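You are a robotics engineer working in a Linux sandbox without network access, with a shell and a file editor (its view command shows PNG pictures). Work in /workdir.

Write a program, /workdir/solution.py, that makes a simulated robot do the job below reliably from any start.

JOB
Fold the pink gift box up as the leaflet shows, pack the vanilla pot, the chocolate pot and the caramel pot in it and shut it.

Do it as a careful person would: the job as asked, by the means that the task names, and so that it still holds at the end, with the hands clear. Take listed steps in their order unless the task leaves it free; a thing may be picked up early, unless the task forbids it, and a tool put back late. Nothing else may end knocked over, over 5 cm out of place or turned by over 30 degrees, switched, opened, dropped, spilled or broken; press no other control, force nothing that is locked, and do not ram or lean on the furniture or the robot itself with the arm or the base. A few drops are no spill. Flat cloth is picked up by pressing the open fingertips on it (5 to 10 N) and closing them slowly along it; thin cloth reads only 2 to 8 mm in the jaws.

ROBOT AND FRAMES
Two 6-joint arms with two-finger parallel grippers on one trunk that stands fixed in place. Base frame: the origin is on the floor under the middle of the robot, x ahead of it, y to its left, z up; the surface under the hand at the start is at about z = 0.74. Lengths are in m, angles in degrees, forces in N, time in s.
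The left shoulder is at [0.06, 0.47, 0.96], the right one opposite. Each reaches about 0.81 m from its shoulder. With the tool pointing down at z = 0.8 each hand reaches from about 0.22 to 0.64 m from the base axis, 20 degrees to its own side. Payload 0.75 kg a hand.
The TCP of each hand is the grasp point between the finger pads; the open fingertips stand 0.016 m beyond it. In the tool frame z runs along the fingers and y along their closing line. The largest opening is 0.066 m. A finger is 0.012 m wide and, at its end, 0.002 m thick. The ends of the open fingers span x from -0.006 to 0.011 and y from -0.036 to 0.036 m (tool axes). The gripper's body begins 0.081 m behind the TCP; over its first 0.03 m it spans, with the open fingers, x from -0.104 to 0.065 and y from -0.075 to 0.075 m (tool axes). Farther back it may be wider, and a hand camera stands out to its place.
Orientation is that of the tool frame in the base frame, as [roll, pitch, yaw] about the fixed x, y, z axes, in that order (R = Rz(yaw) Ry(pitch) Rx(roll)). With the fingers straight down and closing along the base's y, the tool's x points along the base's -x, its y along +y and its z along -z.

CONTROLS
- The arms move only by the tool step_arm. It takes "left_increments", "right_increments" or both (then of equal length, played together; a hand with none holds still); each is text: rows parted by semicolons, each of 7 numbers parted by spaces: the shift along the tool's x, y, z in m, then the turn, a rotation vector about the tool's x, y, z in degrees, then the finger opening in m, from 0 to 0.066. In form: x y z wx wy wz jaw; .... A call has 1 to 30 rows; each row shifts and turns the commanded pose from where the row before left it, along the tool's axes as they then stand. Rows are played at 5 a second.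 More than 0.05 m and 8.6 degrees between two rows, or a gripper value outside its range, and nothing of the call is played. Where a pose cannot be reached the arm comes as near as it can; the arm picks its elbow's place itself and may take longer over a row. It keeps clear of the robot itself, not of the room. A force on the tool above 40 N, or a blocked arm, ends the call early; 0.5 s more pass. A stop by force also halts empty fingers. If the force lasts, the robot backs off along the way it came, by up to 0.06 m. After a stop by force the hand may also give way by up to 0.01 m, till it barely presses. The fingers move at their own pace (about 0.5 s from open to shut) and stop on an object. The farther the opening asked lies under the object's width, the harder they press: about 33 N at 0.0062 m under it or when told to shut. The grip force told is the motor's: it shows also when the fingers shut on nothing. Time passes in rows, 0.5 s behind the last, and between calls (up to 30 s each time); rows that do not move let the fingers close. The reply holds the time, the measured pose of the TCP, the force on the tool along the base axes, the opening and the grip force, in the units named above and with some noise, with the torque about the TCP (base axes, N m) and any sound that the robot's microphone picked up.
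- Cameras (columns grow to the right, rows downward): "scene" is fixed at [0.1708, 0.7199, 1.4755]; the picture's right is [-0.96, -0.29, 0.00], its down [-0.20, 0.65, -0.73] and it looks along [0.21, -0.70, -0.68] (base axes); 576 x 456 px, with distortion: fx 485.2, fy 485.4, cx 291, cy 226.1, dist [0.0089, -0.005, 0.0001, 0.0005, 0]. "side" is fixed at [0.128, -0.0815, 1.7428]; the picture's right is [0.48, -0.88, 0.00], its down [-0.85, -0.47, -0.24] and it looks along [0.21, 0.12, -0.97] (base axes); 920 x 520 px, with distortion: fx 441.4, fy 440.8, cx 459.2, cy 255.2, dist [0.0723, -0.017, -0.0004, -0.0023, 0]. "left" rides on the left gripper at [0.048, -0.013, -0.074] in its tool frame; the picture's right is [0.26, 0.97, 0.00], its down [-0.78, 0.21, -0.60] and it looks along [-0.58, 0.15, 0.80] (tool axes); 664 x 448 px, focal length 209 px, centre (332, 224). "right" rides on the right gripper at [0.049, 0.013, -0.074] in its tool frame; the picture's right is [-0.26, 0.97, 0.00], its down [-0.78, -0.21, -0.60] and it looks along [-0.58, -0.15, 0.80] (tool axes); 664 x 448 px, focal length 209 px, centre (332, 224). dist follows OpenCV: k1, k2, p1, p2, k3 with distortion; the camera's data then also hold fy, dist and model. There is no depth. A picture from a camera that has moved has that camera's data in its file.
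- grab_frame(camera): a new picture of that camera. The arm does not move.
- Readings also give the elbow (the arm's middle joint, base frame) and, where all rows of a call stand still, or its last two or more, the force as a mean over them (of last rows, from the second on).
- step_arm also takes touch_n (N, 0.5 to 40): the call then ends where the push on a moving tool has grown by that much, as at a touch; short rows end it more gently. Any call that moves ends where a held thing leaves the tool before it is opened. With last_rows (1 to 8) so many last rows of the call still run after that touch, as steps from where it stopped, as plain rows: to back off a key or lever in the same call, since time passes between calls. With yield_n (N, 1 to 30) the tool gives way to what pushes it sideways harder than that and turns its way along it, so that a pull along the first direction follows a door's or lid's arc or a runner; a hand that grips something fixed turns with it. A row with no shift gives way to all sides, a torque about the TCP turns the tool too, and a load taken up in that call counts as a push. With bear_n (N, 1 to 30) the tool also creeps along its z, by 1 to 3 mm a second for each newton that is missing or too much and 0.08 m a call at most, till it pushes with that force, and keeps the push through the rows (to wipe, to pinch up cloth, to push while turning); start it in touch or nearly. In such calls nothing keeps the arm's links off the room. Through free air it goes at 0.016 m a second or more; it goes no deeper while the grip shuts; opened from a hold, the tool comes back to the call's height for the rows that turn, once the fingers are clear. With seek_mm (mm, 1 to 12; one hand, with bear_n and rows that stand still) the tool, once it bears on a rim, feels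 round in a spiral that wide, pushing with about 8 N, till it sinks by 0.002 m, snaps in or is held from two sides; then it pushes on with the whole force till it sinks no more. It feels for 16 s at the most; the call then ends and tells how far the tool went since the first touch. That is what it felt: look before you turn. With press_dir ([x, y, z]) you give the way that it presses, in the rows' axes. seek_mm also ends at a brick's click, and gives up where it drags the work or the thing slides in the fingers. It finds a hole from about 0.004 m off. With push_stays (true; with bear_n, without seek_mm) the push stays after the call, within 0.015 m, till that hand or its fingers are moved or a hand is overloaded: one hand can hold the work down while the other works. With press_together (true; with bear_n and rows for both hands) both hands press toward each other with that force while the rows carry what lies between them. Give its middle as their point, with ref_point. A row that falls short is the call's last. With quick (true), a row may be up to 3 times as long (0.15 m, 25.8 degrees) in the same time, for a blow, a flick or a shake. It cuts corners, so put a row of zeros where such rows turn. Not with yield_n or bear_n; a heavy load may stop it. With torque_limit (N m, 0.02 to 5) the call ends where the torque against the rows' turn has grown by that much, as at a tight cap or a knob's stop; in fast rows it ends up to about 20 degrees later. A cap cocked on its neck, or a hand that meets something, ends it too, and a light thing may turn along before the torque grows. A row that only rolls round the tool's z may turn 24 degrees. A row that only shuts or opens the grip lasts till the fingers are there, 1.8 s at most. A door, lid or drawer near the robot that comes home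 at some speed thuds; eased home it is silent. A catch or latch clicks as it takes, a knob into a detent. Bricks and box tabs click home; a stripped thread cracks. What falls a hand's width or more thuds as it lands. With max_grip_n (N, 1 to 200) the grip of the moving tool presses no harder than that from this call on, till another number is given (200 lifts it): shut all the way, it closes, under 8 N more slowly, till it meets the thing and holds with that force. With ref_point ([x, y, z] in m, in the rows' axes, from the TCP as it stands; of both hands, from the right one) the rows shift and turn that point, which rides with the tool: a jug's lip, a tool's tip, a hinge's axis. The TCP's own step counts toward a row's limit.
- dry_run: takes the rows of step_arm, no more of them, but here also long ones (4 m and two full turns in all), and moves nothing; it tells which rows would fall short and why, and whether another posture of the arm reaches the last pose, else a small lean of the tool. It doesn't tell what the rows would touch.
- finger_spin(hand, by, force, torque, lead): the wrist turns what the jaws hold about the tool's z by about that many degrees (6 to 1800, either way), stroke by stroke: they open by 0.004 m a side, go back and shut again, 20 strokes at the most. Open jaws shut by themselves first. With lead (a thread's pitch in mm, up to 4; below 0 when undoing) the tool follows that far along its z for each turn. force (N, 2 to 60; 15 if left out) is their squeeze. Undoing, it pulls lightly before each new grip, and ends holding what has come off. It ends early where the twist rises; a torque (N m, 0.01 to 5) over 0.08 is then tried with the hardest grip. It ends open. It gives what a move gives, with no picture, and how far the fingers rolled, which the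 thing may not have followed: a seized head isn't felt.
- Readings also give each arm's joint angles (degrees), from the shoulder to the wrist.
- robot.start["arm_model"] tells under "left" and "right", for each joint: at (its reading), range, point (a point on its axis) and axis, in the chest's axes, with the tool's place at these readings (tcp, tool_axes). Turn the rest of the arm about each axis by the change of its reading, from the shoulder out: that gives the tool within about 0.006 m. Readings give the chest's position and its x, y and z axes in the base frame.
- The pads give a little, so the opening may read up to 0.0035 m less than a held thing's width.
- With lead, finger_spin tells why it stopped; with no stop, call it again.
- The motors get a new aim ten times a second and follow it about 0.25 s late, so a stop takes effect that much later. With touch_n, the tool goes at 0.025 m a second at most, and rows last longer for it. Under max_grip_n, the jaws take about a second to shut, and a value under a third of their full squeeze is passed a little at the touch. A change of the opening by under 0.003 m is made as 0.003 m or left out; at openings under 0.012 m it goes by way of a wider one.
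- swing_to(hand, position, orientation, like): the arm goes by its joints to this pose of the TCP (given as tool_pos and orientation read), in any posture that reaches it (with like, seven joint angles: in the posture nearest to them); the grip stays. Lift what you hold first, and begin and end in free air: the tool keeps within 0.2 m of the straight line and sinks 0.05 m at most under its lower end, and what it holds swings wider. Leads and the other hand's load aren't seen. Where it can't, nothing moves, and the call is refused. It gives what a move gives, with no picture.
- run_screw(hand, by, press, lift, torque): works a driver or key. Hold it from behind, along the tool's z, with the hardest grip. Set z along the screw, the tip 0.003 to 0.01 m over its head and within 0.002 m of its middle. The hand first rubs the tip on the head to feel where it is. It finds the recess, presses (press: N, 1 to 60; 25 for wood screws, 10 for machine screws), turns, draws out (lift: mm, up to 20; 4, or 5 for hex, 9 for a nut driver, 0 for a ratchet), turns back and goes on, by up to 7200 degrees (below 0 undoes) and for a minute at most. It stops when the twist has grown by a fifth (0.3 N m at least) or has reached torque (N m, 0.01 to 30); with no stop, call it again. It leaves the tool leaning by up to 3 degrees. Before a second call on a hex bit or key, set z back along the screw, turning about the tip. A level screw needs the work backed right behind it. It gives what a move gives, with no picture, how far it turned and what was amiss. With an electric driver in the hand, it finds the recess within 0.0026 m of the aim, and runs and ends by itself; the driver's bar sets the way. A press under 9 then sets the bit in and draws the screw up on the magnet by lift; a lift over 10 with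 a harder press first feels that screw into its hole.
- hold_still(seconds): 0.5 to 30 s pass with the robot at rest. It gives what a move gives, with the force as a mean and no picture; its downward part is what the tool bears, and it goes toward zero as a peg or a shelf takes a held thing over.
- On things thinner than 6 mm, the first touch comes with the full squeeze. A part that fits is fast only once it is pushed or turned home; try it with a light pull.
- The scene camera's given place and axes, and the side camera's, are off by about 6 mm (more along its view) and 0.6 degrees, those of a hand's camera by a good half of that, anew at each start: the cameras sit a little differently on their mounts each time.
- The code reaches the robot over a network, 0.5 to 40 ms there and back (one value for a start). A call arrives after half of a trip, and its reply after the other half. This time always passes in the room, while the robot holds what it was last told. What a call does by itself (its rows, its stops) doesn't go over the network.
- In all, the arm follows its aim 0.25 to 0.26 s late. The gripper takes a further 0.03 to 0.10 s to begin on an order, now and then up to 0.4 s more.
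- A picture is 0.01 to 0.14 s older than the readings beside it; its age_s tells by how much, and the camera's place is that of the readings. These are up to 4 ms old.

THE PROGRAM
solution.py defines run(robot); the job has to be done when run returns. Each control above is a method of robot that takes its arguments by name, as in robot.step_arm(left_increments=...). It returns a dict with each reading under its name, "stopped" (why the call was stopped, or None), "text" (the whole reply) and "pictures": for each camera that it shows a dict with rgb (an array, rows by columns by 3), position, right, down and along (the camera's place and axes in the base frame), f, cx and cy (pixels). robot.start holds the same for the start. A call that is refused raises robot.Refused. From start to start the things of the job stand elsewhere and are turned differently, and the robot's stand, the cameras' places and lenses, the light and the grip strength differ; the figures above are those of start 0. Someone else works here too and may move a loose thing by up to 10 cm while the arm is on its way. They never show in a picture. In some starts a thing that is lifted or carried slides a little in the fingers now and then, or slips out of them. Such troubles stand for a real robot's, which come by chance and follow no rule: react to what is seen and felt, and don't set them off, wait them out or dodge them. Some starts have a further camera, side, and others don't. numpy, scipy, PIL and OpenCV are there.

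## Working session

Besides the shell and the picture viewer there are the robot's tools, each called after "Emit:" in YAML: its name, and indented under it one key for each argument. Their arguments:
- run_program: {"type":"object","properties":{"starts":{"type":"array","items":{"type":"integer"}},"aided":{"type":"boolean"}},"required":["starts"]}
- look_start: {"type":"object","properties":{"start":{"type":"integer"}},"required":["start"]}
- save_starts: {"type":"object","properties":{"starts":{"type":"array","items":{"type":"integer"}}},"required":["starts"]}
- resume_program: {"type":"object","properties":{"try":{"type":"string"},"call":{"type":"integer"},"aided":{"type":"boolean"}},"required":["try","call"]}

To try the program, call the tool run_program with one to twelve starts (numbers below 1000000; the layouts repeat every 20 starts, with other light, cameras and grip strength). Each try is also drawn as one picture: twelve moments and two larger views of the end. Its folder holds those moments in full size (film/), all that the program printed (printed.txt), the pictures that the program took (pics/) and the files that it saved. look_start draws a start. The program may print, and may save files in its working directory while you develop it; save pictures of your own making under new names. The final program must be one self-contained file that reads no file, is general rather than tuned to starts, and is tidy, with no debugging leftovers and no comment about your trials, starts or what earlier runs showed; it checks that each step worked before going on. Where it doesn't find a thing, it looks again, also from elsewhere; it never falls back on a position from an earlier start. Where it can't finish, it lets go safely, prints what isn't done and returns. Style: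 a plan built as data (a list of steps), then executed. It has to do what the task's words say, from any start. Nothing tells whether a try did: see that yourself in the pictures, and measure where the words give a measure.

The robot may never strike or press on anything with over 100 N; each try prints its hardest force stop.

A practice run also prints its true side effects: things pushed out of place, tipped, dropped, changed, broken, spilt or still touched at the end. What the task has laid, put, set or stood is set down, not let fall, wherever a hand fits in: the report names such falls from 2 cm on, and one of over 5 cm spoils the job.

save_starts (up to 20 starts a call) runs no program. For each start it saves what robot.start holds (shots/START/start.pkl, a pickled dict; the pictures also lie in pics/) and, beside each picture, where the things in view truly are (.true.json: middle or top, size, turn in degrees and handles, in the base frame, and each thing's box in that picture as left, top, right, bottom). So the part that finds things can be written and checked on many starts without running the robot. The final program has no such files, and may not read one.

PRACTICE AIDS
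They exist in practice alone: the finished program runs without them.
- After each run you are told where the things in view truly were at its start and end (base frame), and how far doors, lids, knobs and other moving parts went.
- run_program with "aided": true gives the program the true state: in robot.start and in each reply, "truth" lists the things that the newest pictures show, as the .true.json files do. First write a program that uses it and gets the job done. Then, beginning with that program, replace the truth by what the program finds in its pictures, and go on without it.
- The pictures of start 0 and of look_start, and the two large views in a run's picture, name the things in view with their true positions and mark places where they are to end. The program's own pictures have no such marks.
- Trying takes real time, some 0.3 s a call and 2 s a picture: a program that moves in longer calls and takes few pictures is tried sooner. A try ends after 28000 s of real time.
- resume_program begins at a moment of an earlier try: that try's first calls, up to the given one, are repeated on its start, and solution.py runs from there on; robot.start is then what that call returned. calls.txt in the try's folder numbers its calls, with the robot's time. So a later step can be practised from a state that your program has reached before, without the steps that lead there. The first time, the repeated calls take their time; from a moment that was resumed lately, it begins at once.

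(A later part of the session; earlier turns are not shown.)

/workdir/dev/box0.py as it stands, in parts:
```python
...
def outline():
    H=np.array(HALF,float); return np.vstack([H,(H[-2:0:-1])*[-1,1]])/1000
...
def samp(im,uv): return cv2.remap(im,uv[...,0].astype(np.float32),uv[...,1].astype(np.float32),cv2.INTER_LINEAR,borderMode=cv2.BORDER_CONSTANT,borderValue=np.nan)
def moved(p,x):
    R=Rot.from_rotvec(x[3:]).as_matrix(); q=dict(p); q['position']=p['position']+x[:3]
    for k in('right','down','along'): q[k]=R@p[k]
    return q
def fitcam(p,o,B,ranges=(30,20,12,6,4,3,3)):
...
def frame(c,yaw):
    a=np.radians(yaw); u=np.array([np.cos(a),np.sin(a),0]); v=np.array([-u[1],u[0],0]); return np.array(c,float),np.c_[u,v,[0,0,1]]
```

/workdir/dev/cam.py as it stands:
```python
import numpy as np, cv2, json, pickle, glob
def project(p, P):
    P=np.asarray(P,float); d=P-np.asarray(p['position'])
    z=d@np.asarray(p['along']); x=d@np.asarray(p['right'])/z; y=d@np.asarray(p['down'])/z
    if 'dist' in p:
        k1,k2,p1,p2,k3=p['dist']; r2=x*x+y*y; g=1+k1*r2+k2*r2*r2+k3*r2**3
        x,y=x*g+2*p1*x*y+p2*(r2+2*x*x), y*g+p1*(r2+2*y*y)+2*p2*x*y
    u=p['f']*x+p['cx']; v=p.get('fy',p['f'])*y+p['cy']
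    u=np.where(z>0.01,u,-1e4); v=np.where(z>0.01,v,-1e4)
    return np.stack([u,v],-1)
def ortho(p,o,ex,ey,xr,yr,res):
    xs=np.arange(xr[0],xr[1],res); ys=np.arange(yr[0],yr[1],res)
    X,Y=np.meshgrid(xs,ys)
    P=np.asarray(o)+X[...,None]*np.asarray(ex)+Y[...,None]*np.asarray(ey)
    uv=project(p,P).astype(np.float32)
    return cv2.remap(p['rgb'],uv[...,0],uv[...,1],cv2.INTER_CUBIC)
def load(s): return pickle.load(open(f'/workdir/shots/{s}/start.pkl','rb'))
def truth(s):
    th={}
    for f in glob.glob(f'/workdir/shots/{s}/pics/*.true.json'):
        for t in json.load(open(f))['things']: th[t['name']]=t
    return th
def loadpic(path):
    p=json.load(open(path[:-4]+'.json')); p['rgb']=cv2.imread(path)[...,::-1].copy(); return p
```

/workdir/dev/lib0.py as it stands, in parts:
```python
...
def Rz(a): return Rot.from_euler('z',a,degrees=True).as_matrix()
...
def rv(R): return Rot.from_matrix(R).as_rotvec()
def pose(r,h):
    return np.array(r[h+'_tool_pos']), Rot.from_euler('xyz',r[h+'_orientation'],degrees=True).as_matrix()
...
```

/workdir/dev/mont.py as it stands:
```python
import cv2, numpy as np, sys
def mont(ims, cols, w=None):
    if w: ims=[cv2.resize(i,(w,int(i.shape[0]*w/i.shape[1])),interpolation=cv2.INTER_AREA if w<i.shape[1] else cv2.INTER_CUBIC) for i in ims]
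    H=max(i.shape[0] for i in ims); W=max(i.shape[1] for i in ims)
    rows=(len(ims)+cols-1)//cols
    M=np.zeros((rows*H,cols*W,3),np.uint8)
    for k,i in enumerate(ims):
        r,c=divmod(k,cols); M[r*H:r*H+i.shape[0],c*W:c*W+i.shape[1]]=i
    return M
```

Emit:
run_program:
  starts: [0,5]
  aided: true

```text
start 0: the program ran to its end; ended at 62 s after 72 calls; force stops 0; side effects: none; picture: runs/004_start0/film.png
truly, at the start (base frame, m): pink gift box middle [0.31, 0.139, 0.741], turned -91.0 degrees; vanilla pot middle [0.292, -0.182, 0.771], turned -89.0 degrees; pink gift box inside top [0.314, 0.139, 0.742], turned -91.0 degrees; chocolate pot middle [0.379, -0.161, 0.771], turned -77.0 degrees; caramel pot middle [0.467, -0.141, 0.771], turned -65.0 degrees; pink gift box back wall middle [0.389, 0.137, 0.741], turned to -0.0 degrees (shut 90.0, open 0.0); pink gift box front wall middle [0.231, 0.14, 0.741], turned to 0.0 degrees (shut 90.0, open 0.0); pink gift box left outer wall middle [0.312, 0.273, 0.741], turned to -0.0 degrees (shut 90.0, open 0.0); pink gift box left back ear middle [0.39, 0.263, 0.741], turned to 0.0 degrees (shut 90.0, open 0.0); pink gift box left front ear middle [0.235, 0.266, 0.741], turned to -0.0 degrees (shut 90.0, open 0.0); pink gift box right outer wall middle [0.307, 0.005, 0.741], turned to -0.0 degrees (shut 90.0, open 0.0); pink gift box lid middle [0.467, 0.136, 0.741], turned to -0.0 degrees (shut 90.0, open 0.0); pink gift box left wall top middle [0.313, 0.303, 0.741], turned to -0.0 degrees (shut 90.0, open 0.0); pink gift box right back ear middle [0.385, 0.012, 0.741], turned to 0.0 degrees (shut 90.0, open 0.0); pink gift box right front ear middle [0.23, 0.015, 0.741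], turned to -0.0 degrees (shut 90.0, open 0.0); pink gift box right wall top middle [0.307, -0.026, 0.741], turned to -0.0 degrees (shut 90.0, open 0.0)
truly, at the end (base frame, m): pink gift box middle [0.31, 0.139, 0.741], turned -91.0 degrees; vanilla pot middle [0.292, -0.182, 0.771], turned -89.0 degrees; pink gift box inside top [0.314, 0.139, 0.742], turned -91.0 degrees; chocolate pot middle [0.379, -0.161, 0.771], turned -77.0 degrees; caramel pot middle [0.467, -0.141, 0.771], turned -65.0 degrees; pink gift box back wall middle [0.389, 0.137, 0.741], turned to -0.0 degrees (shut 90.0, open 0.0); pink gift box right outer wall middle [0.307, 0.005, 0.741], turned to -0.0 degrees (shut 90.0, open 0.0); pink gift box right back ear middle [0.385, 0.012, 0.741], turned to 0.0 degrees (shut 90.0, open 0.0); pink gift box front wall middle [0.231, 0.14, 0.741], turned to 0.0 degrees (shut 90.0, open 0.0); pink gift box right wall top middle [0.307, -0.026, 0.741], turned to -0.0 degrees (shut 90.0, open 0.0); pink gift box right front ear middle [0.23, 0.015, 0.741], turned to -0.0 degrees (shut 90.0, open 0.0); pink gift box lid middle [0.467, 0.136, 0.741], turned to -0.0 degrees (shut 90.0, open 0.0); pink gift box right inner wall middle [0.306, -0.055, 0.741], turned to -0.0 degrees (shut 90.0, open 0.0); pink gift box right lid wing middle [0.466, 0.018, 0.741], turned to 0.0 degrees (shut 90.0, open 0.0); pink gift box left back ear middle [0.39, 0.263, 0.741], turned to 0.0 degrees (shut 90.0, open 0.0); pink gift box left outer wall middle [0.312, 0.273, 0.741], turned to -0.0 degrees (shut 90.0, open 0.0)
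truly, parts that move: pink gift box back wall turns from 90 (shut) to 0 (open) degrees: -0 at the start, -0 to -0 on the way, -0 at the end; pink gift box front wall turns from 90 (shut) to 0 (open) degrees: 0 at the start, 0 to 0 on the way, 0 at the end; pink gift box left outer wall turns from 90 (shut) to 0 (open) degrees: -0 at the start, -0 to -0 on the way, -0 at the end; pink gift box left back ear turns from 90 (shut) to 0 (open) degrees: 0 at the start, 0 to 0 on the way, 0 at the end; pink gift box left front ear turns from 90 (shut) to 0 (open) degrees: -0 at the start, -0 to -0 on the way, -0 at the end; pink gift box right outer wall turns from 90 (shut) to 0 (open) degrees: -0 at the start, -0 to -0 on the way, -0 at the end; pink gift box lid turns from 90 (shut) to 0 (open) degrees: -0 at the start, -0 to -0 on the way, -0 at the end; pink gift box left wall top turns from 90 (shut) to 0 (open) degrees: -0 at the start, -0 to -0 on the way, -0 at the end
0.1] [-3.8, 6.2, -0.3] 24.5 None
32 left [0.33 0.05 0.82] err [0.6 1.1 1.7] [ 0.  -0.2  0.1] [-5.7, 7.2, 0.8] 25.2 None
34 left [0.33 0.15 0.82] err [-0.1 -0.2 -5.2] [ 0.6  0.6 -0.3] [5.0, -5.0, -2.0] 29.8 None
35 left [0.33 0.15 0.82] err [-0.3  0.  -5.2] [ 0.6  0.6 -0.2] [4.8, -5.7, -3.7] 30.5 None
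37 left [0.33 0.15 0.82] err [-0.6  0.3 -5. ] [ 0.4  0.4 -0.2] [1.7, -2.8, -3.6] 32.5 None
38 left [0.33 0.15 0.82] err [-0.5  0.3 -4.9] [ 0.4  0.4 -0.2] [1.7, -2.9, -3.6] 33.2 None
40 left [0.33 0.15 0.82] err [ 1.4  1.3 -4.3] [0.6 0.5 0.8] [3.5, -5.8, -3.4] 36.6 None
41 left [0.33 0.15 0.82] err [ 1.   1.4 -4. ] [0.5 0.4 0.5] [4.3, -6.2, -2.4] 37.3 None
43 left [0.33 0.15 0.82] err [-0.3  1.6  2.3] [ 0.1 -0.6  0. ] [-4.4, 4.5, 0.2] 38.5 None
44 left [0.33 0.15 0.82] err [-1.3  0.5  1.8] [-0.1 -0.2 -0. ] [-3.8, 4.7, 0.2] 39.2 None
46 left [0.33 0.35 0.95] err [ 1.9 -1.1 -1.4] [-0.5 -0.1  0.1] [4.9, -3.2, 1.1] 41.3 None
47 left [0.33 0.35 0.95] err [ 1.4 -0.8 -1.5] [-0.5 -0.   0.1] [4.9, -2.9, -1.3] 42.0 None
49 right [ 0.33 -0.05  0.88] err [-0.3 -2.9  1.1] [-0.5  0.1  0.2] [-4.7, -7.3, 0.8] 44.2 None
50 right [ 0.33 -0.05  0.88] err [ 0.  -2.4  0.8] [-0.4  0.1  0.2] [-6.1, -6.9, 0.4] 44.9 None
52 right [0.33 0.   0.84] err [ 0.7 -0.5  1.9] [-0.2 -0.1  0.2] [-5.3, -9.0, 0.1] 46.1 None
53 right [0.33 0.   0.84] err [1.  0.  2.1] [-0.1 -0.1  0.1] [-6.2, -9.9, -0.4] 46.8 None
55 right [0.33 0.05 0.82] err [-0.6  0.4 -4.4] [-0.7 -0.   0.3] [3.4, 5.9, -0.3] 47.9 None
56 right [0.33 0.05 0.82] err [-0.5  0.7 -4.7] [-0.5  0.1  0.2] [3.2, 6.6, -0.2] 48.7 None
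58 right [0.33 0.1  0.82] err [ 1.8 -2.8  0.1] [-0.8 -0.1 -0.3] [-4.4, -7.9, 3.1] 49.8 None
59 right [0.33 0.1  0.82] err [ 1.7 -2.5 -0.1] [-0.7  0.1 -0.4] [-4.2, -7.4, 2.4] 50.5 None
61 right [0.33 0.1  0.82] err [ 1.6 -1.6  0.1] [-0.5  0.3 -0.6] [-4.3, -7.7, 1.8] 52.5 None
62 right [0.33 0.1  0.82] err [ 1.7 -1.6  0.1] [-0.5  0.1 -0.6] [-3.8, -7.2, 1.6] 53.2 None
64 right [0.33 0.1  0.82] err [ 2.1 -0.5  0.7] [-0.2  0.  -0.4] [-3.2, -4.3, 1.2] 55.2 None
65 right [0.33 0.1  0.82] err [ 2.1 -0.4  0.7] [-0.2 -0.1 -0.3] [-2.4, -6.5, 1.4] 55.9 None
67 right [0.33 0.   0.82] err [ 0.2 -2.6 -4.9] [-0.8  0.3 -0. ] [-1.0, -2.0, -1.0] 57.6 None
68 right [0.33 0.   0.82] err [ 0.2 -2.5 -4.8] [-0.8  0.3 -0. ] [-0.4, 1.1, -1.4] 58.4 None
70 right [0.33 0.1  0.82] err [  1.1  -2.7 -13. ] [-1.3  0.4  0.4] [6.9, 9.9, -3.7] 61.7 None
71 right [0.33 0.1  0.82] err [  1.   -2.7 -12.9] [-1.3  0.4  0.4] [5.6, 8.3, -2.7] 62.4 None

start 5: the program ran to its end; ended at 63 s after 72 calls; force stops 0; side effects: none; picture: runs/004_start5/film.png
truly, at the start (base frame, m): pink gift box middle [0.341, 0.149, 0.741], turned -95.0 degrees; vanilla pot middle [0.316, -0.184, 0.771], turned -101.0 degrees; pink gift box inside top [0.345, 0.149, 0.742], turned -95.0 degrees; chocolate pot middle [0.406, -0.182, 0.771], turned -89.0 degrees; caramel pot middle [0.496, -0.18, 0.771], turned -77.0 degrees; pink gift box right outer wall middle [0.328, 0.016, 0.741], turned to -0.0 degrees (shut 90.0, open 0.0); pink gift box back wall middle [0.42, 0.142, 0.741], turned to -0.0 degrees (shut 90.0, open 0.0); pink gift box front wall middle [0.263, 0.157, 0.741], turned to 0.0 degrees (shut 90.0, open 0.0); pink gift box right back ear middle [0.406, 0.017, 0.741], turned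 to 0.0 degrees (shut 90.0, open 0.0); pink gift box right front ear middle [0.252, 0.032, 0.741], turned to -0.0 degrees (shut 90.0, open 0.0); pink gift box right wall top middle [0.325, -0.014, 0.741], turned to -0.0 degrees (shut 90.0, open 0.0); pink gift box right inner wall middle [0.323, -0.044, 0.741], turned to -0.0 degrees (shut 90.0, open 0.0); pink gift box lid middle [0.497, 0.134, 0.741], turned to -0.0 degrees (shut 90.0, open 0.0); pink gift box right lid wing middle [0.487, 0.017, 0.741], turned to 0.0 degrees (shut 90.0, open 0.0); pink gift box left outer wall middle [0.354, 0.283, 0.741], turned to -0.0 degrees (shut 90.0, open 0.0); pink gift box left back ear middle [0.43, 0.267, 0.741], turned to 0.0 degrees (shut 90.0, open 0.0)
truly, at the end (base frame, m): pink gift box middle [0.341, 0.149, 0.741], turned -95.0 degrees; vanilla pot middle [0.316, -0.184, 0.771], turned -101.0 degrees; pink gift box inside top [0.345, 0.149, 0.742], turned -95.0 degrees; chocolate pot middle [0.406, -0.182, 0.771], turned -89.0 degrees; caramel pot middle [0.496, -0.18, 0.771], turned -77.0 degrees; pink gift box right outer wall middle [0.328, 0.016, 0.741], turned to -0.0 degrees (shut 90.0, open 0.0); pink gift box front wall middle [0.263, 0.157, 0.741], turned to 0.0 degrees (shut 90.0, open 0.0); pink gift box back wall middle [0.42, 0.142, 0.741], turned to -0.0 degrees (shut 90.0, open 0.0); pink gift box right front ear middle [0.252, 0.032, 0.741], turned to -0.0 degrees (shut 90.0, open 0.0); pink gift box right back ear middle [0.406, 0.017, 0.741], turned to 0.0 degrees (shut 90.0, open 0.0); pink gift box right wall top middle [0.325, -0.014, 0.741], turned to -0.0 degrees (shut 90.0, open 0.0); pink gift box right inner wall middle [0.323, -0.044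, 0.741], turned to -0.0 degrees (shut 90.0, open 0.0); pink gift box lid middle [0.497, 0.134, 0.741], turned to -0.0 degrees (shut 90.0, open 0.0); pink gift box right lid wing middle [0.487, 0.017, 0.741], turned to 0.0 degrees (shut 90.0, open 0.0); pink gift box left outer wall middle [0.354, 0.283, 0.741], turned to -0.0 degrees (shut 90.0, open 0.0); pink gift box left front ear middle [0.276, 0.282, 0.741], turned to -0.0 degrees (shut 90.0, open 0.0)
truly, parts that move: pink gift box right outer wall turns from 90 (shut) to 0 (open) degrees: -0 at the start, -0 to -0 on the way, -0 at the end; pink gift box back wall turns from 90 (shut) to 0 (open) degrees: -0 at the start, -0 to -0 on the way, -0 at the end; pink gift box front wall turns from 90 (shut) to 0 (open) degrees: 0 at the start, 0 to 0 on the way, 0 at the end; pink gift box right back ear turns from 90 (shut) to 0 (open) degrees: 0 at the start, 0 to 0 on the way, 0 at the end; pink gift box right front ear turns from 90 (shut) to 0 (open) degrees: -0 at the start, -0 to -0 on the way, -0 at the end; pink gift box right wall top turns from 90 (shut) to 0 (open) degrees: -0 at the start, -0 to -0 on the way, -0 at the end; pink gift box right inner wall turns from 90 (shut) to 0 (open) degrees: -0 at the start, -0 to -0 on the way, -0 at the end; pink gift box lid turns from 90 (shut) to 0 (open) degrees: -0 at the start, -0 to -0 on the way, -0 at the end
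] [-4.5, 7.2, 0.6] 24.4 None
32 left [0.33 0.05 0.82] err [-1.4  1.2  2.5] [-0.2 -0.1  0. ] [-4.3, 7.7, 0.7] 25.1 None
34 left [0.33 0.15 0.82] err [-0.2 -0.8 -5. ] [ 0.4  0.4 -0.3] [5.5, -6.5, -3.0] 29.7 None
35 left [0.33 0.15 0.82] err [-0.3 -0.6 -5.1] [ 0.2  0.4 -0.2] [5.3, -6.1, -1.9] 30.4 None
37 left [0.33 0.15 0.82] err [-0.7 -0.2 -4.6] [ 0.4  0.4 -0.4] [3.5, -4.5, -3.6] 32.4 None
38 left [0.33 0.15 0.82] err [-0.7 -0.2 -4.5] [ 0.4  0.4 -0.4] [3.5, -4.1, -3.7] 33.1 None
40 left [0.33 0.15 0.82] err [ 1.6  1.1 -4. ] [0.7 0.4 0.3] [3.8, -6.2, -3.8] 36.5 None
41 left [0.33 0.15 0.82] err [ 1.2  1.1 -3.9] [0.7 0.3 0.2] [4.5, -6.7, -2.7] 37.2 None
43 left [0.33 0.15 0.82] err [-0.9  1.3  2.5] [-0.2 -0.5 -0.2] [-4.7, 4.6, 0.9] 38.4 None
44 left [0.33 0.15 0.82] err [-1.4  0.8  2.6] [-0.3 -0.3 -0. ] [-4.1, 5.2, 0.8] 39.1 None
46 left [0.33 0.35 0.95] err [ 1.6 -1.3 -0.9] [-0.6 -0.1 -0. ] [6.3, -2.8, 0.1] 41.2 None
47 left [0.33 0.35 0.95] err [ 1.1 -1.2 -0.9] [-0.6  0.  -0. ] [5.4, -2.3, -0.2] 42.0 None
49 right [ 0.33 -0.05  0.88] err [-2.1 -2.9  1.3] [-0.4  0.2 -0.2] [-4.6, -7.0, 1.0] 44.1 None
50 right [ 0.33 -0.05  0.88] err [-1.8 -2.5  1.1] [-0.4  0.2 -0.2] [-5.4, -7.5, 0.8] 44.8 None
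52 right [0.33 0.   0.84] err [-0.3 -2.   0.7] [-0.2  0.1 -0.1] [-5.7, -10.3, -0.2] 46.0 None
53 right [0.33 0.   0.84] err [ 0.3 -1.4  0.8] [-0.1  0.  -0.2] [-5.6, -9.3, -0.4] 46.7 None
55 right [0.33 0.05 0.82] err [-1.2  1.8 -1.9] [-0.5 -0.   0.3] [3.2, 5.5, -0.5] 48.0 None
56 right [0.33 0.05 0.82] err [-0.9  1.4 -2.4] [-0.4  0.2  0.1] [3.7, 5.4, -0.1] 48.7 None
58 right [0.33 0.1  0.82] err [-0.2 -1.5  1.6] [-0.5  0.2  0. ] [-3.6, -6.1, 1.5] 49.9 None
59 right [0.33 0.1  0.82] err [ 0.7 -0.7  2.2] [-0.2  0.1 -0.1] [-3.0, -5.3, 2.1] 50.7 None
61 right [0.33 0.1  0.82] err [ 0.1 -0.5  1.1] [-0.3  0.3 -0. ] [-3.1, -6.0, 2.0] 52.8 None
62 right [0.33 0.1  0.82] err [ 0.2 -0.4  1.1] [-0.2  0.2 -0. ] [-3.6, -4.5, 2.1] 53.5 None
64 right [0.33 0.1  0.82] err [0.6 0.2 1.4] [-0.1  0.3 -0.4] [-1.0, -2.0, 2.0] 55.5 None
65 right [0.33 0.1  0.82] err [0.6 0.2 1.3] [-0.1  0.3 -0.4] [-0.7, -1.9, 1.7] 56.2 None
67 right [0.33 0.   0.82] err [-0.7 -2.4 -6.9] [-0.6  0.4  0.1] [-3.1, -4.6, -1.7] 57.8 None
68 right [0.33 0.   0.82] err [-0.5 -2.7 -6.6] [-0.7  0.3  0.1] [-3.0, -5.0, -1.8] 58.5 None
70 right [0.33 0.1  0.82] err [ -0.4  -2.4 -12.5] [-1.   0.4  0.5] [6.4, 10.1, -3.5] 61.8 None
71 right [0.33 0.1  0.82] err [ -0.6  -2.5 -12.9] [-1.2  0.6 -0.1] [3.7, 5.3, -3.5] 62.5 None
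```

```bash
cd /workdir/dev; cat > an1.py <<'E'
from cam import *
from lib0 import *
from box0 import *
from mont import mont
np.set_printoptions(suppress=True,linewidth=200)
acc=[]
for run,s in (('004_start0',0),('004_start5',5)):
    L=pickle.load(open(f'../runs/{run}/log.pkl','rb'))
    th=truth(s); b=th['pink gift box']; c=np.array(b['centre']); v=np.array(th['pink gift box lid']['centre'])-c
    o,B=frame(c+[0,0,.001],np.degrees(np.arctan2(v[1],v[0]))-90)
    for l in L:
        x,n,res=fitcam(l[2],o,B); p,R=pose(l[1],l[0]); Q=Rot.from_rotvec(x[3:]).as_matrix()
        pt=l[2]['position']+x[:3]+Q@(p-l[2]['position'])
        print(l[0],np.array(l[1][l[0]+'_joint angles'])[[0,1,3,4,5,6]],n,round(res,2),'dcam',(x[:3]*1000).round(1),'dtcp',((pt-p)*1000).round(1),'rot',np.degrees(x[3:]).round(1),'tool',np.degrees(R.T@x[3:]).round(1))
        if res<0.5 and n>80: acc.append((moved(l[2],x),o,B))
S=0;W=0
xs=np.arange(-.235,.235,.00025); ys=np.arange(.27,-.12,-.00025); X,Y=np.meshgrid(xs,ys)
for q,o,B in acc:
    P=o+X[...,None]*B[:,0]+Y[...,None]*B[:,1]; uv=project(q,P); im=np.nan_to_num(samp(q['rgb'].astype(np.float32),uv))
    d=P-q['position']; z=d@q['along']; w=(cv2.erode((im.mean(2)>85).astype(np.uint8),np.ones((15,15)))>0)*(abs(d[...,2])/np.maximum(z,.01)**3)**3
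    S=S+im*w[...,None]; W=W+w
im=(S/(W[...,None]+1e-9)).astype(np.uint8)[...,::-1].copy()
cv2.imwrite('flat.png',im)
for a in outline(): cv2.circle(im,(int((a[0]+.235)/.00025),int((.27-a[1])/.00025)),2,(0,0,0),-1)
cv2.imwrite('t.png',im)
E
python3 an1.py
```

```text
left [39.8 33.5 75.1 15.7 91.3 37.3] 357 0.29 dcam [-3.  -4.3  1.1] dtcp [ 0.5 -2.8  1.9] rot [ 1.  -2.4 -0. ] tool [-0.9 -2.4 -0.4]
left [ 34.5  50.   48.8  14.5 102.1  35. ] 259 0.44 dcam [-1.1 -3.2  2.1] dtcp [ 1.5 -2.1  2.6] rot [ 0.6 -1.8  0.5] tool [-0.3 -1.8 -0.7]
left [44.5 28.3 89.7 17.4 81.8 38.6] 351 0.3 dcam [-3.1 -4.   2. ] dtcp [ 0.4 -2.8  2.8] rot [ 0.8 -2.2 -0.4] tool [-0.9 -2.2 -0. ]
left [ 33.1  19.2 109.1  14.3  74.2  26.3] 249 0.21 dcam [-1.6 -3.5  1.9] dtcp [ 1.6 -1.6  2.7] rot [ 1.4 -2.  -0.8] tool [-1.6 -2.   0.1]
left [26.2 31.8 84.9  9.2 81.7 23.6] 194 0.39 dcam [-2.2 -2.1  1.5] dtcp [ 0.8 -1.   2.4] rot [ 0.8 -2.  -0.3] tool [-0.9 -2.   0. ]
left [ 27.9  54.8  42.2   9.5 101.   28.2] 208 0.46 dcam [-3.5 -4.2  2. ] dtcp [-0.4 -2.5  3. ] rot [ 1.1 -2.1  0.4] tool [-0.9 -2.1 -0.8]
left [ 49.7  26.6 102.    0.3  52.1  49.3] 215 0.33 dcam [-6.  -5.4  5.1] dtcp [-3.3 -7.1  6.7] rot [-0.5 -1.9 -1.2] tool [ 0.5 -1.9  1.2]
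left [ 49.8  26.4 102.2  -0.1  52.1   5.2] 249 0.46 dcam [-6.6 -5.2  5.5] dtcp [-4.4 -6.1  7.2] rot [-0.1 -2.1 -1. ] tool [-1.4 -1.6  0.9]
left [ 49.8  26.3 102.3  -0.1  52.1 -39.9] 219 0.32 dcam [-5.2 -1.7  5.3] dtcp [-3.4 -2.5  6.2] rot [-0.4 -2.1 -1. ] tool [-2.1 -0.4  1. ]
left [ 39.3  20.2 120.1  51.2  30.3 -94. ] 170 0.22 dcam [-8.  -1.2  2.9] dtcp [-7.1 -0.3  1.5] rot [ 1.3 -1.8 -0.3] tool [-1.4  1.3  1.1]
left [ 57.2  38.1  79.3  -0.2  62.6 -32.6] 150 0.41 dcam [-4.7 -5.1  6.3] dtcp [-3.2 -5.5  6.8] rot [-0.1 -1.9 -1.1] tool [-1.9 -0.1  1.1]
left [ 49.8  26.5 102.2   0.1  52.2  94.5] 218 0.28 dcam [-4.1 -6.1  5.4] dtcp [-0.7 -7.1  6.1] rot [-0.4 -2.1 -1. ] tool [ 1.7 -1.2  1. ]
left [ 49.8  26.3 102.5   0.1  51.8 139.5] 132 0.18 dcam [ 3.6 -3.1  9.5] dtcp [ 5.2 -4.6  8.2] rot [-1.2 -1.2 -0. ] tool [1.2 1.2 0. ]
left [ 57.5  22.  112.9 -27.8  38.2  78.9] 178 0.36 dcam [-10.3  -3.5   7.1] dtcp [-8.9 -8.3  8. ] rot [-1.9 -1.  -2.5] tool [ 2.6 -1.   1.7]
left [ 50.   25.  103.1   0.   51.7  49.9] 222 0.33 dcam [-6.1 -5.1  5.2] dtcp [-3.4 -6.8  6.8] rot [-0.5 -1.9 -1.2] tool [ 0.5 -1.9  1.2]
left [ 23.7  -7.4 120.3   0.5  67.   23.6] 166 0.36 dcam [-1.9 -2.8  3.4] dtcp [ 0.8 -2.   5.4] rot [ 1.  -2.  -0.5] tool [-1.  -2.   0.5]
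right [57.2 33.4 75.4 -0.1 71.6 57. ] 166 0.23 dcam [10.2 -2.3 -2. ] dtcp [ 8.4 -5.9 -2.4] rot [-1.2  0.9 -2.4] tool [1.2 0.9 2.4]
right [60.1 45.4 61.4 -0.1 73.3 59.9] 199 0.36 dcam [11.4 -4.2 -1.5] dtcp [ 9.4 -7.3 -2.2] rot [-0.8  1.1 -2.4] tool [0.8 1.1 2.4]
right [59.2 45.4 69.2 13.2 49.4 51.8] 220 0.39 dcam [10.  -1.3 -2.9] dtcp [ 8.2 -4.3 -4.5] rot [-1.1  1.7 -1.9] tool [1.1 0.9 2.3]
right [59.2 47.4 69.1 28.9 36.5 40.2] 188 0.3 dcam [ 9.9 -0.4 -1.3] dtcp [ 7.7 -2.7 -3.8] rot [-1.   2.4 -1.3] tool [1.  1.3 2.4]
right [59.2 47.5 69.  28.9 36.5 -4.6] 239 0.43 dcam [8.5 2.3 1.3] dtcp [ 7.8  0.9 -1. ] rot [-0.5  2.3 -1.2] tool [-0.5  1.2  2.3]
right [ 59.2  47.6  68.8  29.2  36.3 -50.1] 176 0.14 dcam [4.  9.2 2.4] dtcp [4.  8.5 0.8] rot [-0.7  2.6 -1.1] tool [-1.5  0.7  2.3]
right [ 60.   47.6  62.7  -0.2  70.6 -30. ] 302 0.41 dcam [ 4.   3.5 -1.2] dtcp [ 4.4  2.  -2.1] rot [-0.8  1.  -2.1] tool [-1.   0.8  2.1]
right [59.1 49.1 68.4 29.4 36.7 39. ] 193 0.28 dcam [ 9.5  0.2 -1. ] dtcp [ 7.2 -2.3 -3.6] rot [-1.1  2.4 -1.4] tool [1.1 1.3 2.5]
left [39.7 33.  74.7 15.6 90.7 37.3] 365 0.42 dcam [ 1.4  0.8 -1.7] dtcp [ 2.2  0.7 -1.6] rot [-0.6 -0.9  2.9] tool [ 1.7 -1.  -2.4]
left [ 34.6  49.4  49.8  14.5 101.2  34.8] 259 0.43 dcam [ 0.3  2.5 -2.1] dtcp [ 1.3  2.1 -2. ] rot [-0.7 -1.1  2.9] tool [ 1.8 -1.1 -2.3]
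left [44.5 28.3 89.9 17.5 81.5 38.7] 326 0.4 dcam [ 2.5  0.8 -0.6] dtcp [ 2.9  0.7 -0.6] rot [-0.4 -0.7  2.9] tool [ 1.6 -0.7 -2.4]
left [ 32.9  19.2 109.3  14.3  74.   26.2] 261 0.34 dcam [ 3.5  1.5 -1.3] dtcp [ 4.1  1.5 -1.3] rot [-0.4 -0.8  3. ] tool [ 1.6 -0.9 -2.5]
left [26.2 31.4 85.5  9.4 81.1 23.3] 236 0.43 dcam [ 2.5  3.7 -1.8] dtcp [ 3.3  3.  -1.7] rot [-1.1 -0.9  2.8] tool [ 2.  -1.  -2.3]
left [ 27.8  54.3  42.9   9.7 100.5  27.9] 230 0.41 dcam [ 1.2  4.1 -1.7] dtcp [ 1.9  3.3 -1.7] rot [-1.2 -0.9  2.9] tool [ 2.1 -1.  -2.3]
left [ 49.8  26.4 102.    0.3  52.5  49.4] 255 0.37 dcam [ 0.7 -0.5  0.9] dtcp [ 1.2 -0.6  1.2] rot [-1.8 -0.9  2.7] tool [ 1.8 -0.9 -2.7]
left [ 49.8  26.2 102.3   0.   52.1   4.8] 234 0.44 dcam [-0.7 -7.2  1.1] dtcp [ 1.4 -6.5  2.2] rot [-1.3 -0.7  3.1] tool [ 0.5 -1.4 -3.1]
left [ 49.8  26.2 102.3   0.   52.1 -40.3] 192 0.23 dcam [-2.9 -7.8 -0.4] dtcp [ 0.2 -9.   0.9] rot [-1.5 -0.5  2.8] tool [-0.5 -1.5 -2.8]
left [ 39.3  20.2 120.2  51.2  30.2 -93.9] 162 0.1 dcam [-0.2 -4.8  3.3] dtcp [ 3.5 -4.1  3.3] rot [-0.1  0.4  3. ] tool [-1.1 -0.1 -2.8]
left [ 57.3  37.8  79.7   0.   62.3 -32.7] 156 0.26 dcam [-1.5 -8.   1.1] dtcp [ 0.5 -8.9  2.1] rot [-1.2  0.   2.4] tool [ 0.  -1.2 -2.4]
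left [ 49.9  26.4 102.4   0.2  51.7  94.6] 202 0.19 dcam [-0.7  2.   1.3] dtcp [-1.4  1.2  0.5] rot [-1.5 -1.1  2.7] tool [ 1.9  0.3 -2.7]
left [ 49.9  26.3 102.4   0.2  51.8 139.3] 152 0.16 dcam [1.7 5.7 6.5] dtcp [-0.7  1.7  4.4] rot [-2.4 -0.6  3.7] tool [ 0.6  2.4 -3.7]
left [ 57.6  22.1 112.8 -27.9  38.3  78.7] 206 0.39 dcam [-1.6 -0.3  3.7] dtcp [-1.9 -1.   3. ] rot [-3.1 -0.1  1.7] tool [ 2.3 -0.1 -2.7]
left [ 49.9  24.8 103.3   0.   51.6  49.8] 255 0.36 dcam [1.1 0.1 1. ] dtcp [ 1.5 -0.   1.2] rot [-1.9 -0.8  2.6] tool [ 1.9 -0.8 -2.6]
left [ 23.8  -7.5 120.3   0.6  67.   23.4] 216 0.31 dcam [ 2.2  2.5 -0.5] dtcp [3.3 2.6 0.2] rot [-1.6 -1.3  2.5] tool [ 1.6 -1.4 -2.5]
right [57.3 33.2 75.8  0.  71.5 57.5] 169 0.29 dcam [ 0.4  1.1 -1. ] dtcp [-1.1 -0.3 -1.7] rot [-0.7  1.  -0.6] tool [0.7 1.  0.6]
right [60.  45.2 61.9  0.  73.  60.2] 203 0.29 dcam [ 4.1 -1.7  1.6] dtcp [ 1.4 -2.2  0.1] rot [ 0.1  1.9 -0.7] tool [-0.   1.9  0.7]
right [59.3 45.3 69.  13.3 49.6 51.9] 271 0.34 dcam [ 3.6 -0.4  1.6] dtcp [ 1.7 -1.1  0.2] rot [-0.3  1.5 -0.5] tool [0.3 1.3 1. ]
right [59.3 47.3 69.1 29.4 36.5 39.7] 229 0.16 dcam [4.6 0.3 4.3] dtcp [ 2.6 -0.4  2.6] rot [-0.3  1.8 -0.4] tool [0.3 1.2 1.4]
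right [59.3 47.5 68.9 29.5 36.7 -5.3] 261 0.39 dcam [ 3.4 -2.9  2.4] dtcp [ 2.2 -2.9  1.4] rot [ 0.2  1.6 -0.2] tool [-1.1  0.7  1.1]
right [ 59.3  47.6  68.8  29.5  36.5 -50. ] 190 0.07 dcam [2.  0.6 0.5] dtcp [1.5 0.6 0.2] rot [ 0.   1.6 -0.2] tool [-1.2 -0.   1.1]
right [ 60.1  47.5  63.1  -0.1  70.2 -30.1] 376 0.36 dcam [ 0.4 -3.5  0.6] dtcp [-1.2 -3.8  0.1] rot [-0.1  1.6 -0.6] tool [-1.6  0.1  0.6]
right [59.3 48.9 68.8 29.5 36.4 39.5] 239 0.17 dcam [4.5 0.8 4.1] dtcp [ 2.6 -0.   2.4] rot [-0.3  1.8 -0.5] tool [0.3 1.2 1.5]
```

View /workdir/dev/t.png

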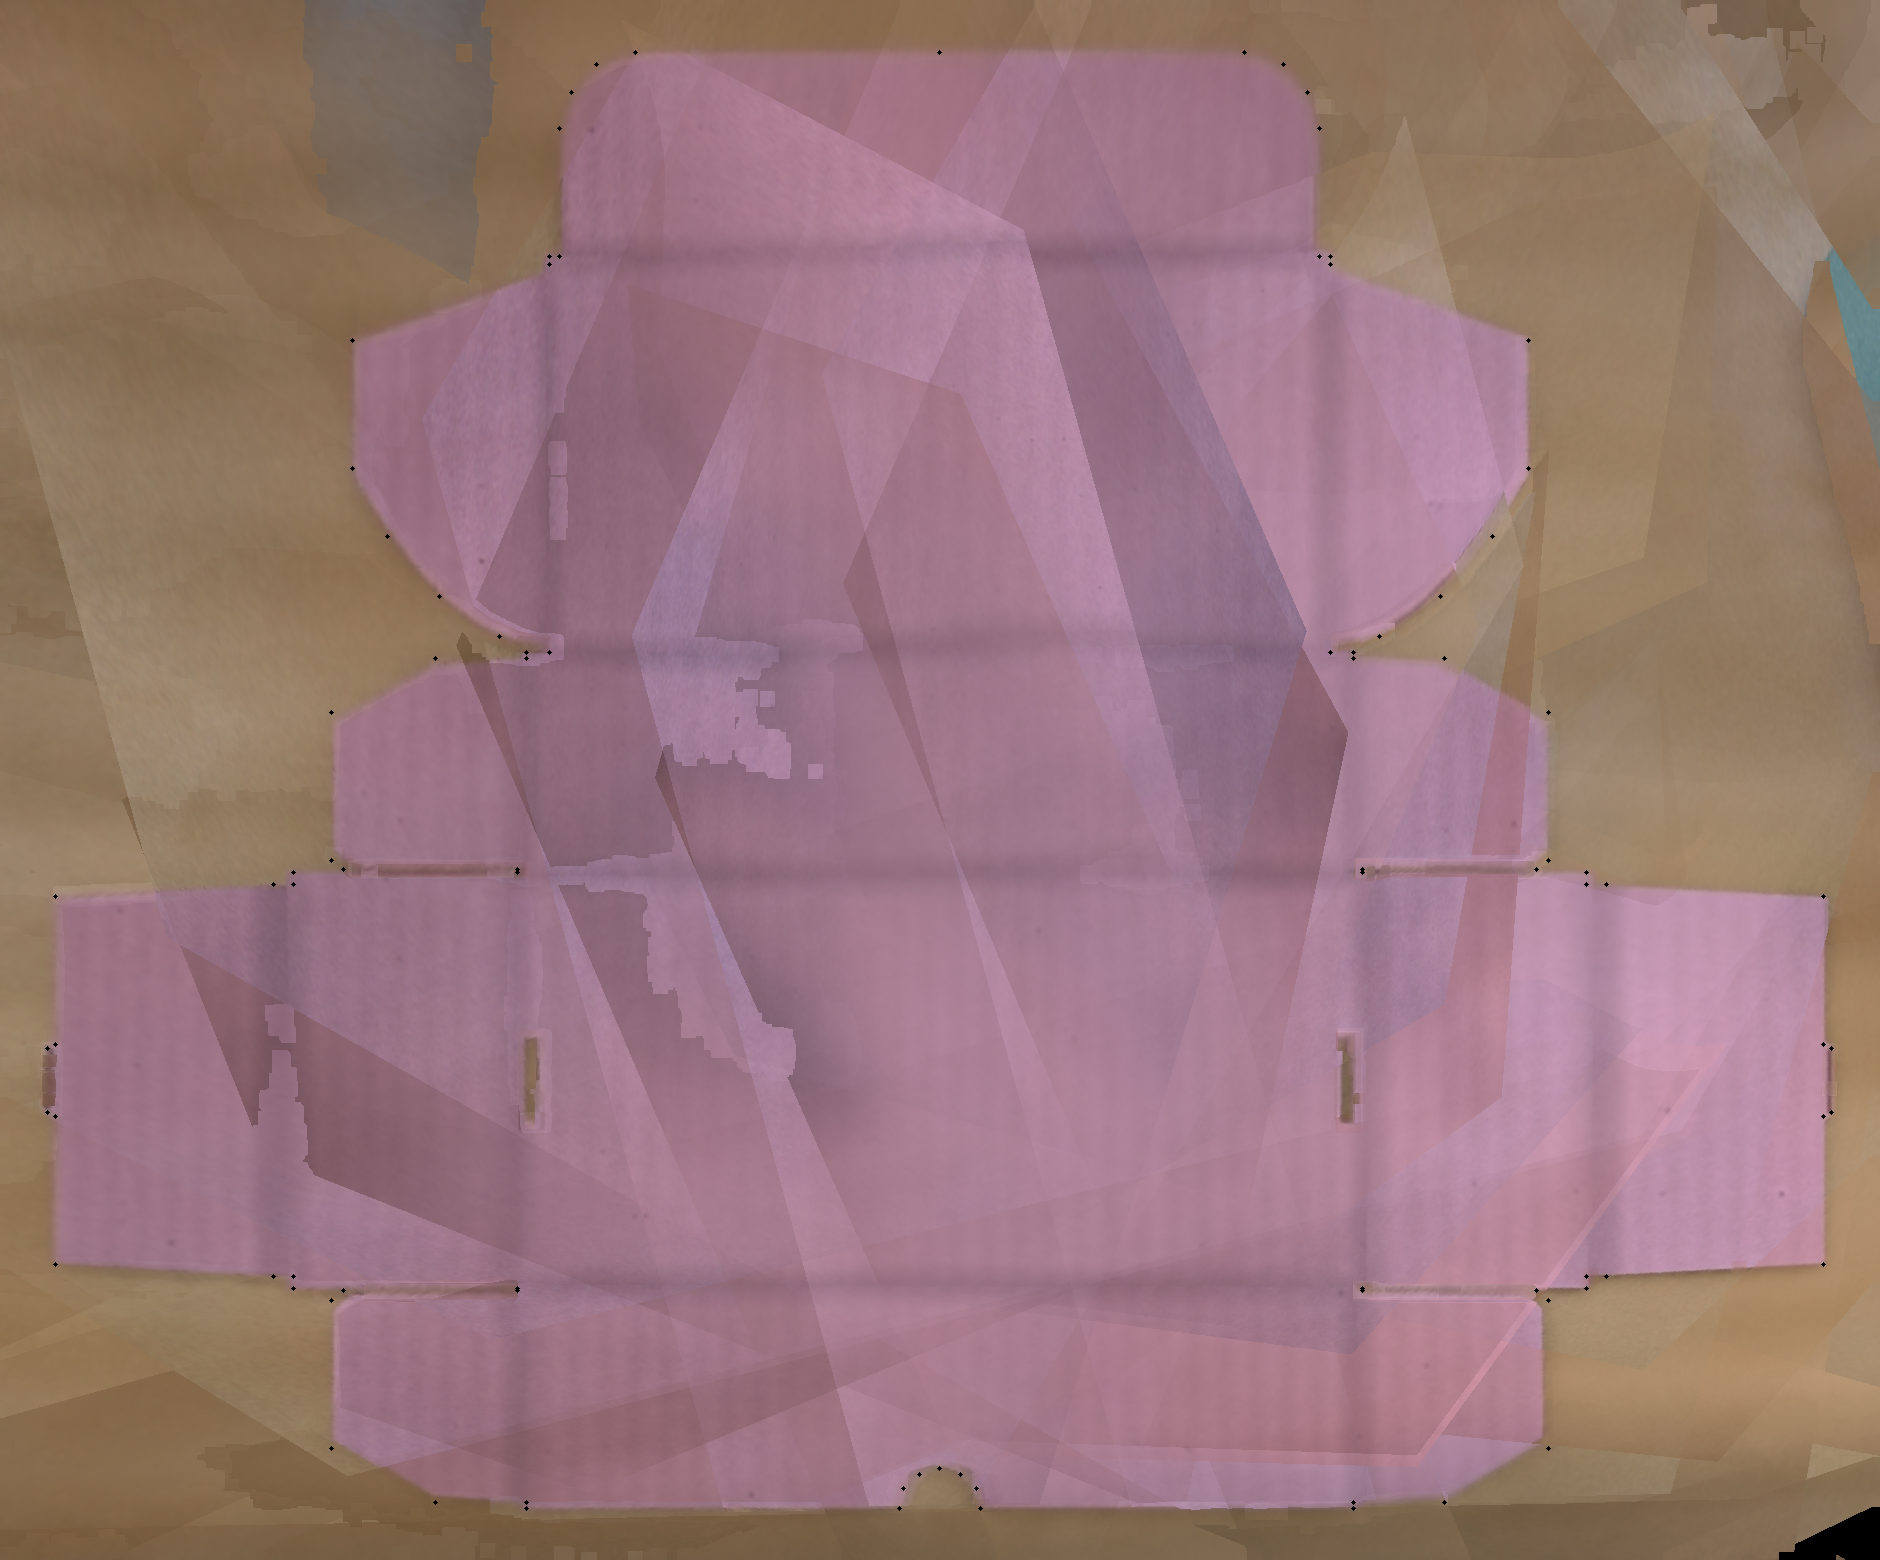

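```bash
cd /workdir/dev; python3 - <<'E'
import re
s=open('box0.py').read()
new="HALF=[(0,-97.5),(5,-99),(8,-102),(9.3,-106.7),(103.5,-106.7),(103.5,-105),(126,-104.7),(151,-90.3),(151,-57),(148,-54),(105.7,-53.5),(105.7,-51.5),(161.6,-51.5),(161.6,-49),(166.6,-49),(221,-46),(221,-9),(223,-8),(223,8),(221,9),(221,46),(166.6,49),(161.6,49),(161.6,51.5),(105.7,51.5),(105.7,53.5),(148,54),(151,57),(151,90.3),(126,104.7),(103.5,105),(103.5,107),(97.5,108),(110,112),(124,121.5),(136.5,136),(146.8,153),(146.8,185),(97.5,202),(97.5,206),(94.2,206),(94.2,238),(91.5,247),(85,254),(76,257),(0,257)]"
s=re.sub(r'HALF=\[.*\]',new,s); open('box0.py','w').write(s)
E
cat > lib1.py <<'E'
import numpy as np, pickle, os, time, sys, glob
from scipy.spatial.transform import Rotation as Rot
from lib0 import D,Rx,Ry,Rz,rv,pose
import box0
np.set_printoptions(suppress=True,linewidth=200)
def T(p,R): M=np.eye(4); M[:3,:3]=R; M[:3,3]=p; return M
inv=np.linalg.inv
TIP={'left':np.array([.0023,.003,.0213]),'right':np.array([.002,0,.019])}
class Bot:
    def __init__(s,robot,resume=None):
        s.robot=robot; s.r=robot.start; s.n=0; s.out=open('out.txt','w',buffering=1)
        s.cmd={h:T(*pose(s.r,h)) for h in ('left','right')} if not resume else None
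        s.jaw={h:0.066 for h in ('left','right')}; s.E={h:np.eye(4) for h in s.jaw}
        s.log=[]; s.th={}; s.states={}; s.B=None
        if resume:
            s.states=pickle.load(open(f'/workdir/runs/{resume[0]}/states.pkl','rb')); s.__dict__.update(pickle.loads(s.states[resume[1]])); s.n=resume[1]
        s.take(s.r)
        if s.B is None: s.setbox()
    def say(s,*a): print(*a,file=s.out)
    def mark(s,txt=''):
        s.states[s.n]=pickle.dumps({k:getattr(s,k) for k in('cmd','jaw','E','B','th','r')}); pickle.dump(s.states,open('states.pkl','wb')); s.say('MARK',s.n,txt)
    def take(s,r):
        s.seen=[]
        for t in r.get('truth',[]): n=t['name'].replace('pink gift box ',''); s.th[n]=t; s.seen.append(n)
    def setbox(s):
        b=s.th['pink gift box']; yaw=b['yaw']; yaw=(yaw+180)%180-180
        o,B=box0.frame(b['centre'][:2]+[.74],yaw); s.B=T(o,B)
    def angles(s):
        b=s.th['pink gift box']
        return str(b['centre'])+' %s t%s '%(b['yaw'],b['tilt'])+' '.join(''.join(w[0] for w in n.split())+'=%.0f'%s.th[n]['now'] for n in sorted(s.seen) if 'now' in s.th[n] and abs(s.th[n]['now'])>.5)
    def read(s,h): return T(*pose(s.r,h))
    def tip(s,h): return inv(s.B)@s.E[h]@s.read(h)@T(TIP[h],np.eye(3))
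    def target(s,h,p,R): return inv(s.E[h])@s.B@T(np.array(p)/1000,R)@T(-TIP[h],np.eye(3))
    def rows(s,h,Ts,jaws):
        out=[];M=s.cmd[h]
        for N,j in zip(Ts,jaws):
            d=inv(M)@N; out.append(' '.join('%.6f'%v for v in [*d[:3,3],*np.degrees(rv(d[:3,:3])),j])); M=N
        s.cmd[h]=M; s.jaw[h]=jaws[-1]; return '; '.join(out)
    def dense(s,h,way,step,ang):
        Ts=[];js=[];M=s.cmd[h];j0=s.jaw[h]
        for N,j in way:
            w=rv(M[:3,:3].T@N[:3,:3]); n=int(max(1,np.ceil(np.linalg.norm(N[:3,3]-M[:3,3])/step-1e-6),np.ceil(np.degrees(np.linalg.norm(w))/ang-1e-6)))
            for i in range(1,n+1): Ts.append(T(M[:3,3]+(N[:3,3]-M[:3,3])*i/n,M[:3,:3]@Rot.from_rotvec(w*i/n).as_matrix())); js.append(j)
            M=N
        return Ts,js
    def play(s,ways,step=.03,ang=7,**kw):
        d={h:s.dense(h,w,step,ang) for h,w in ways.items()}; n=max(len(v[0]) for v in d.values())
        for h,(Ts,js) in d.items():
            while len(Ts)<n: Ts.append(Ts[-1]); js.append(js[-1])
        for i in range(0,n,30):
            s.r=s.robot.step_arm(**{h+'_increments':s.rows(h,Ts[i:i+30],js[i:i+30]) for h,(Ts,js) in d.items()},**kw); s.n+=1; s.take(s.r)
            if s.r['stopped']: s.say('STOP',s.r['stopped'])
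        for h in ways: s.tell(h)
    def tell(s,h):
        t=s.tip(h); c=inv(s.B)@s.E[h]@s.cmd[h]@T(TIP[h],np.eye(3))
        s.say(s.n,h[0],'cmd',(c[:3,3]*1000).round(1),'at',(t[:3,3]*1000).round(1),'F',(s.B[:3,:3].T@s.r[h+'_wrist_force']).round(0),'j%.1f'%(s.r[h+'_gripper_width']*1000),'|',s.angles(),[v for k,v in s.r.items() if 'sound' in k or 'heard' in k or 'micro' in k] or '')
    def go(s,h,*way,**kw):
        j=s.jaw[h]; W=[]
        for w in way:
            if len(w)>2: j=w[2]/1000
            W.append((s.target(h,w[0],w[1]),j))
        s.play({h:W},**kw)
    def pic(s,c):
        g=s.robot.grab_frame(camera=c); s.n+=1; s.take(g)
        s.log.append((c,{k:v for k,v in s.r.items() if k not in('pictures','truth')},g['pictures'][c],dict(s.th),s.n)); pickle.dump(s.log,open('log.pkl','wb'))
        return g['pictures'][c]
    def cal(s,h):
        p=s.pic(h); x,n,res=box0.fitcam(p,s.B[:3,3]+[0,0,.002],s.B[:3,:3]); Q=Rot.from_rotvec(x[3:]).as_matrix()
        s.E[h]=T(p['position']+x[:3]-Q@p['position'],Q); s.say('cal',h,n,round(res,2),(x[:3]*1000).round(1),np.degrees(x[3:]).round(1),'tip',(s.tip(h)[:3,3]*1000).round(1))
def ori(yaw=0,tu=0,tv=0):
    """box frame; yaw 0: jaws close along u, camera at front. tu/tv: body leans toward +u/+v."""
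    t=np.array([-tv,tu,0.]); return Rot.from_rotvec(np.radians(t)).as_matrix()@Rz(yaw+90)@D
E
cd ..; cat > solution.py <<'E'
import sys
sys.path.insert(0,'/workdir/dev')
from lib1 import *
def run(robot):
    b=Bot(robot)
    b.go('left',([-60,-40,200],ori(0)))
    RR=ori(0,35,0)
    b.go('right',([80,0,150],RR,0)); b.go('right',([80,0,40],RR,0)); b.cal('right')
    b.go('right',([80,-20,10],RR),([80,-20,-12],RR),step=.008)
    RL=ori(-90)
    b.go('left',([-50,-60,150],RL),([-50,-85,40],RL)); b.cal('left')
    b.go('left',([-50,-85,10],RL),step=.01)
    b.mark()
    b.go('left',([-50,-85,0],RL),step=.005); b.cal('left')
    b.go('left',([-50,-85,-5],RL),step=.005); b.cal('left')
    b.pic('scene')
E
```

```text
(no output)
```

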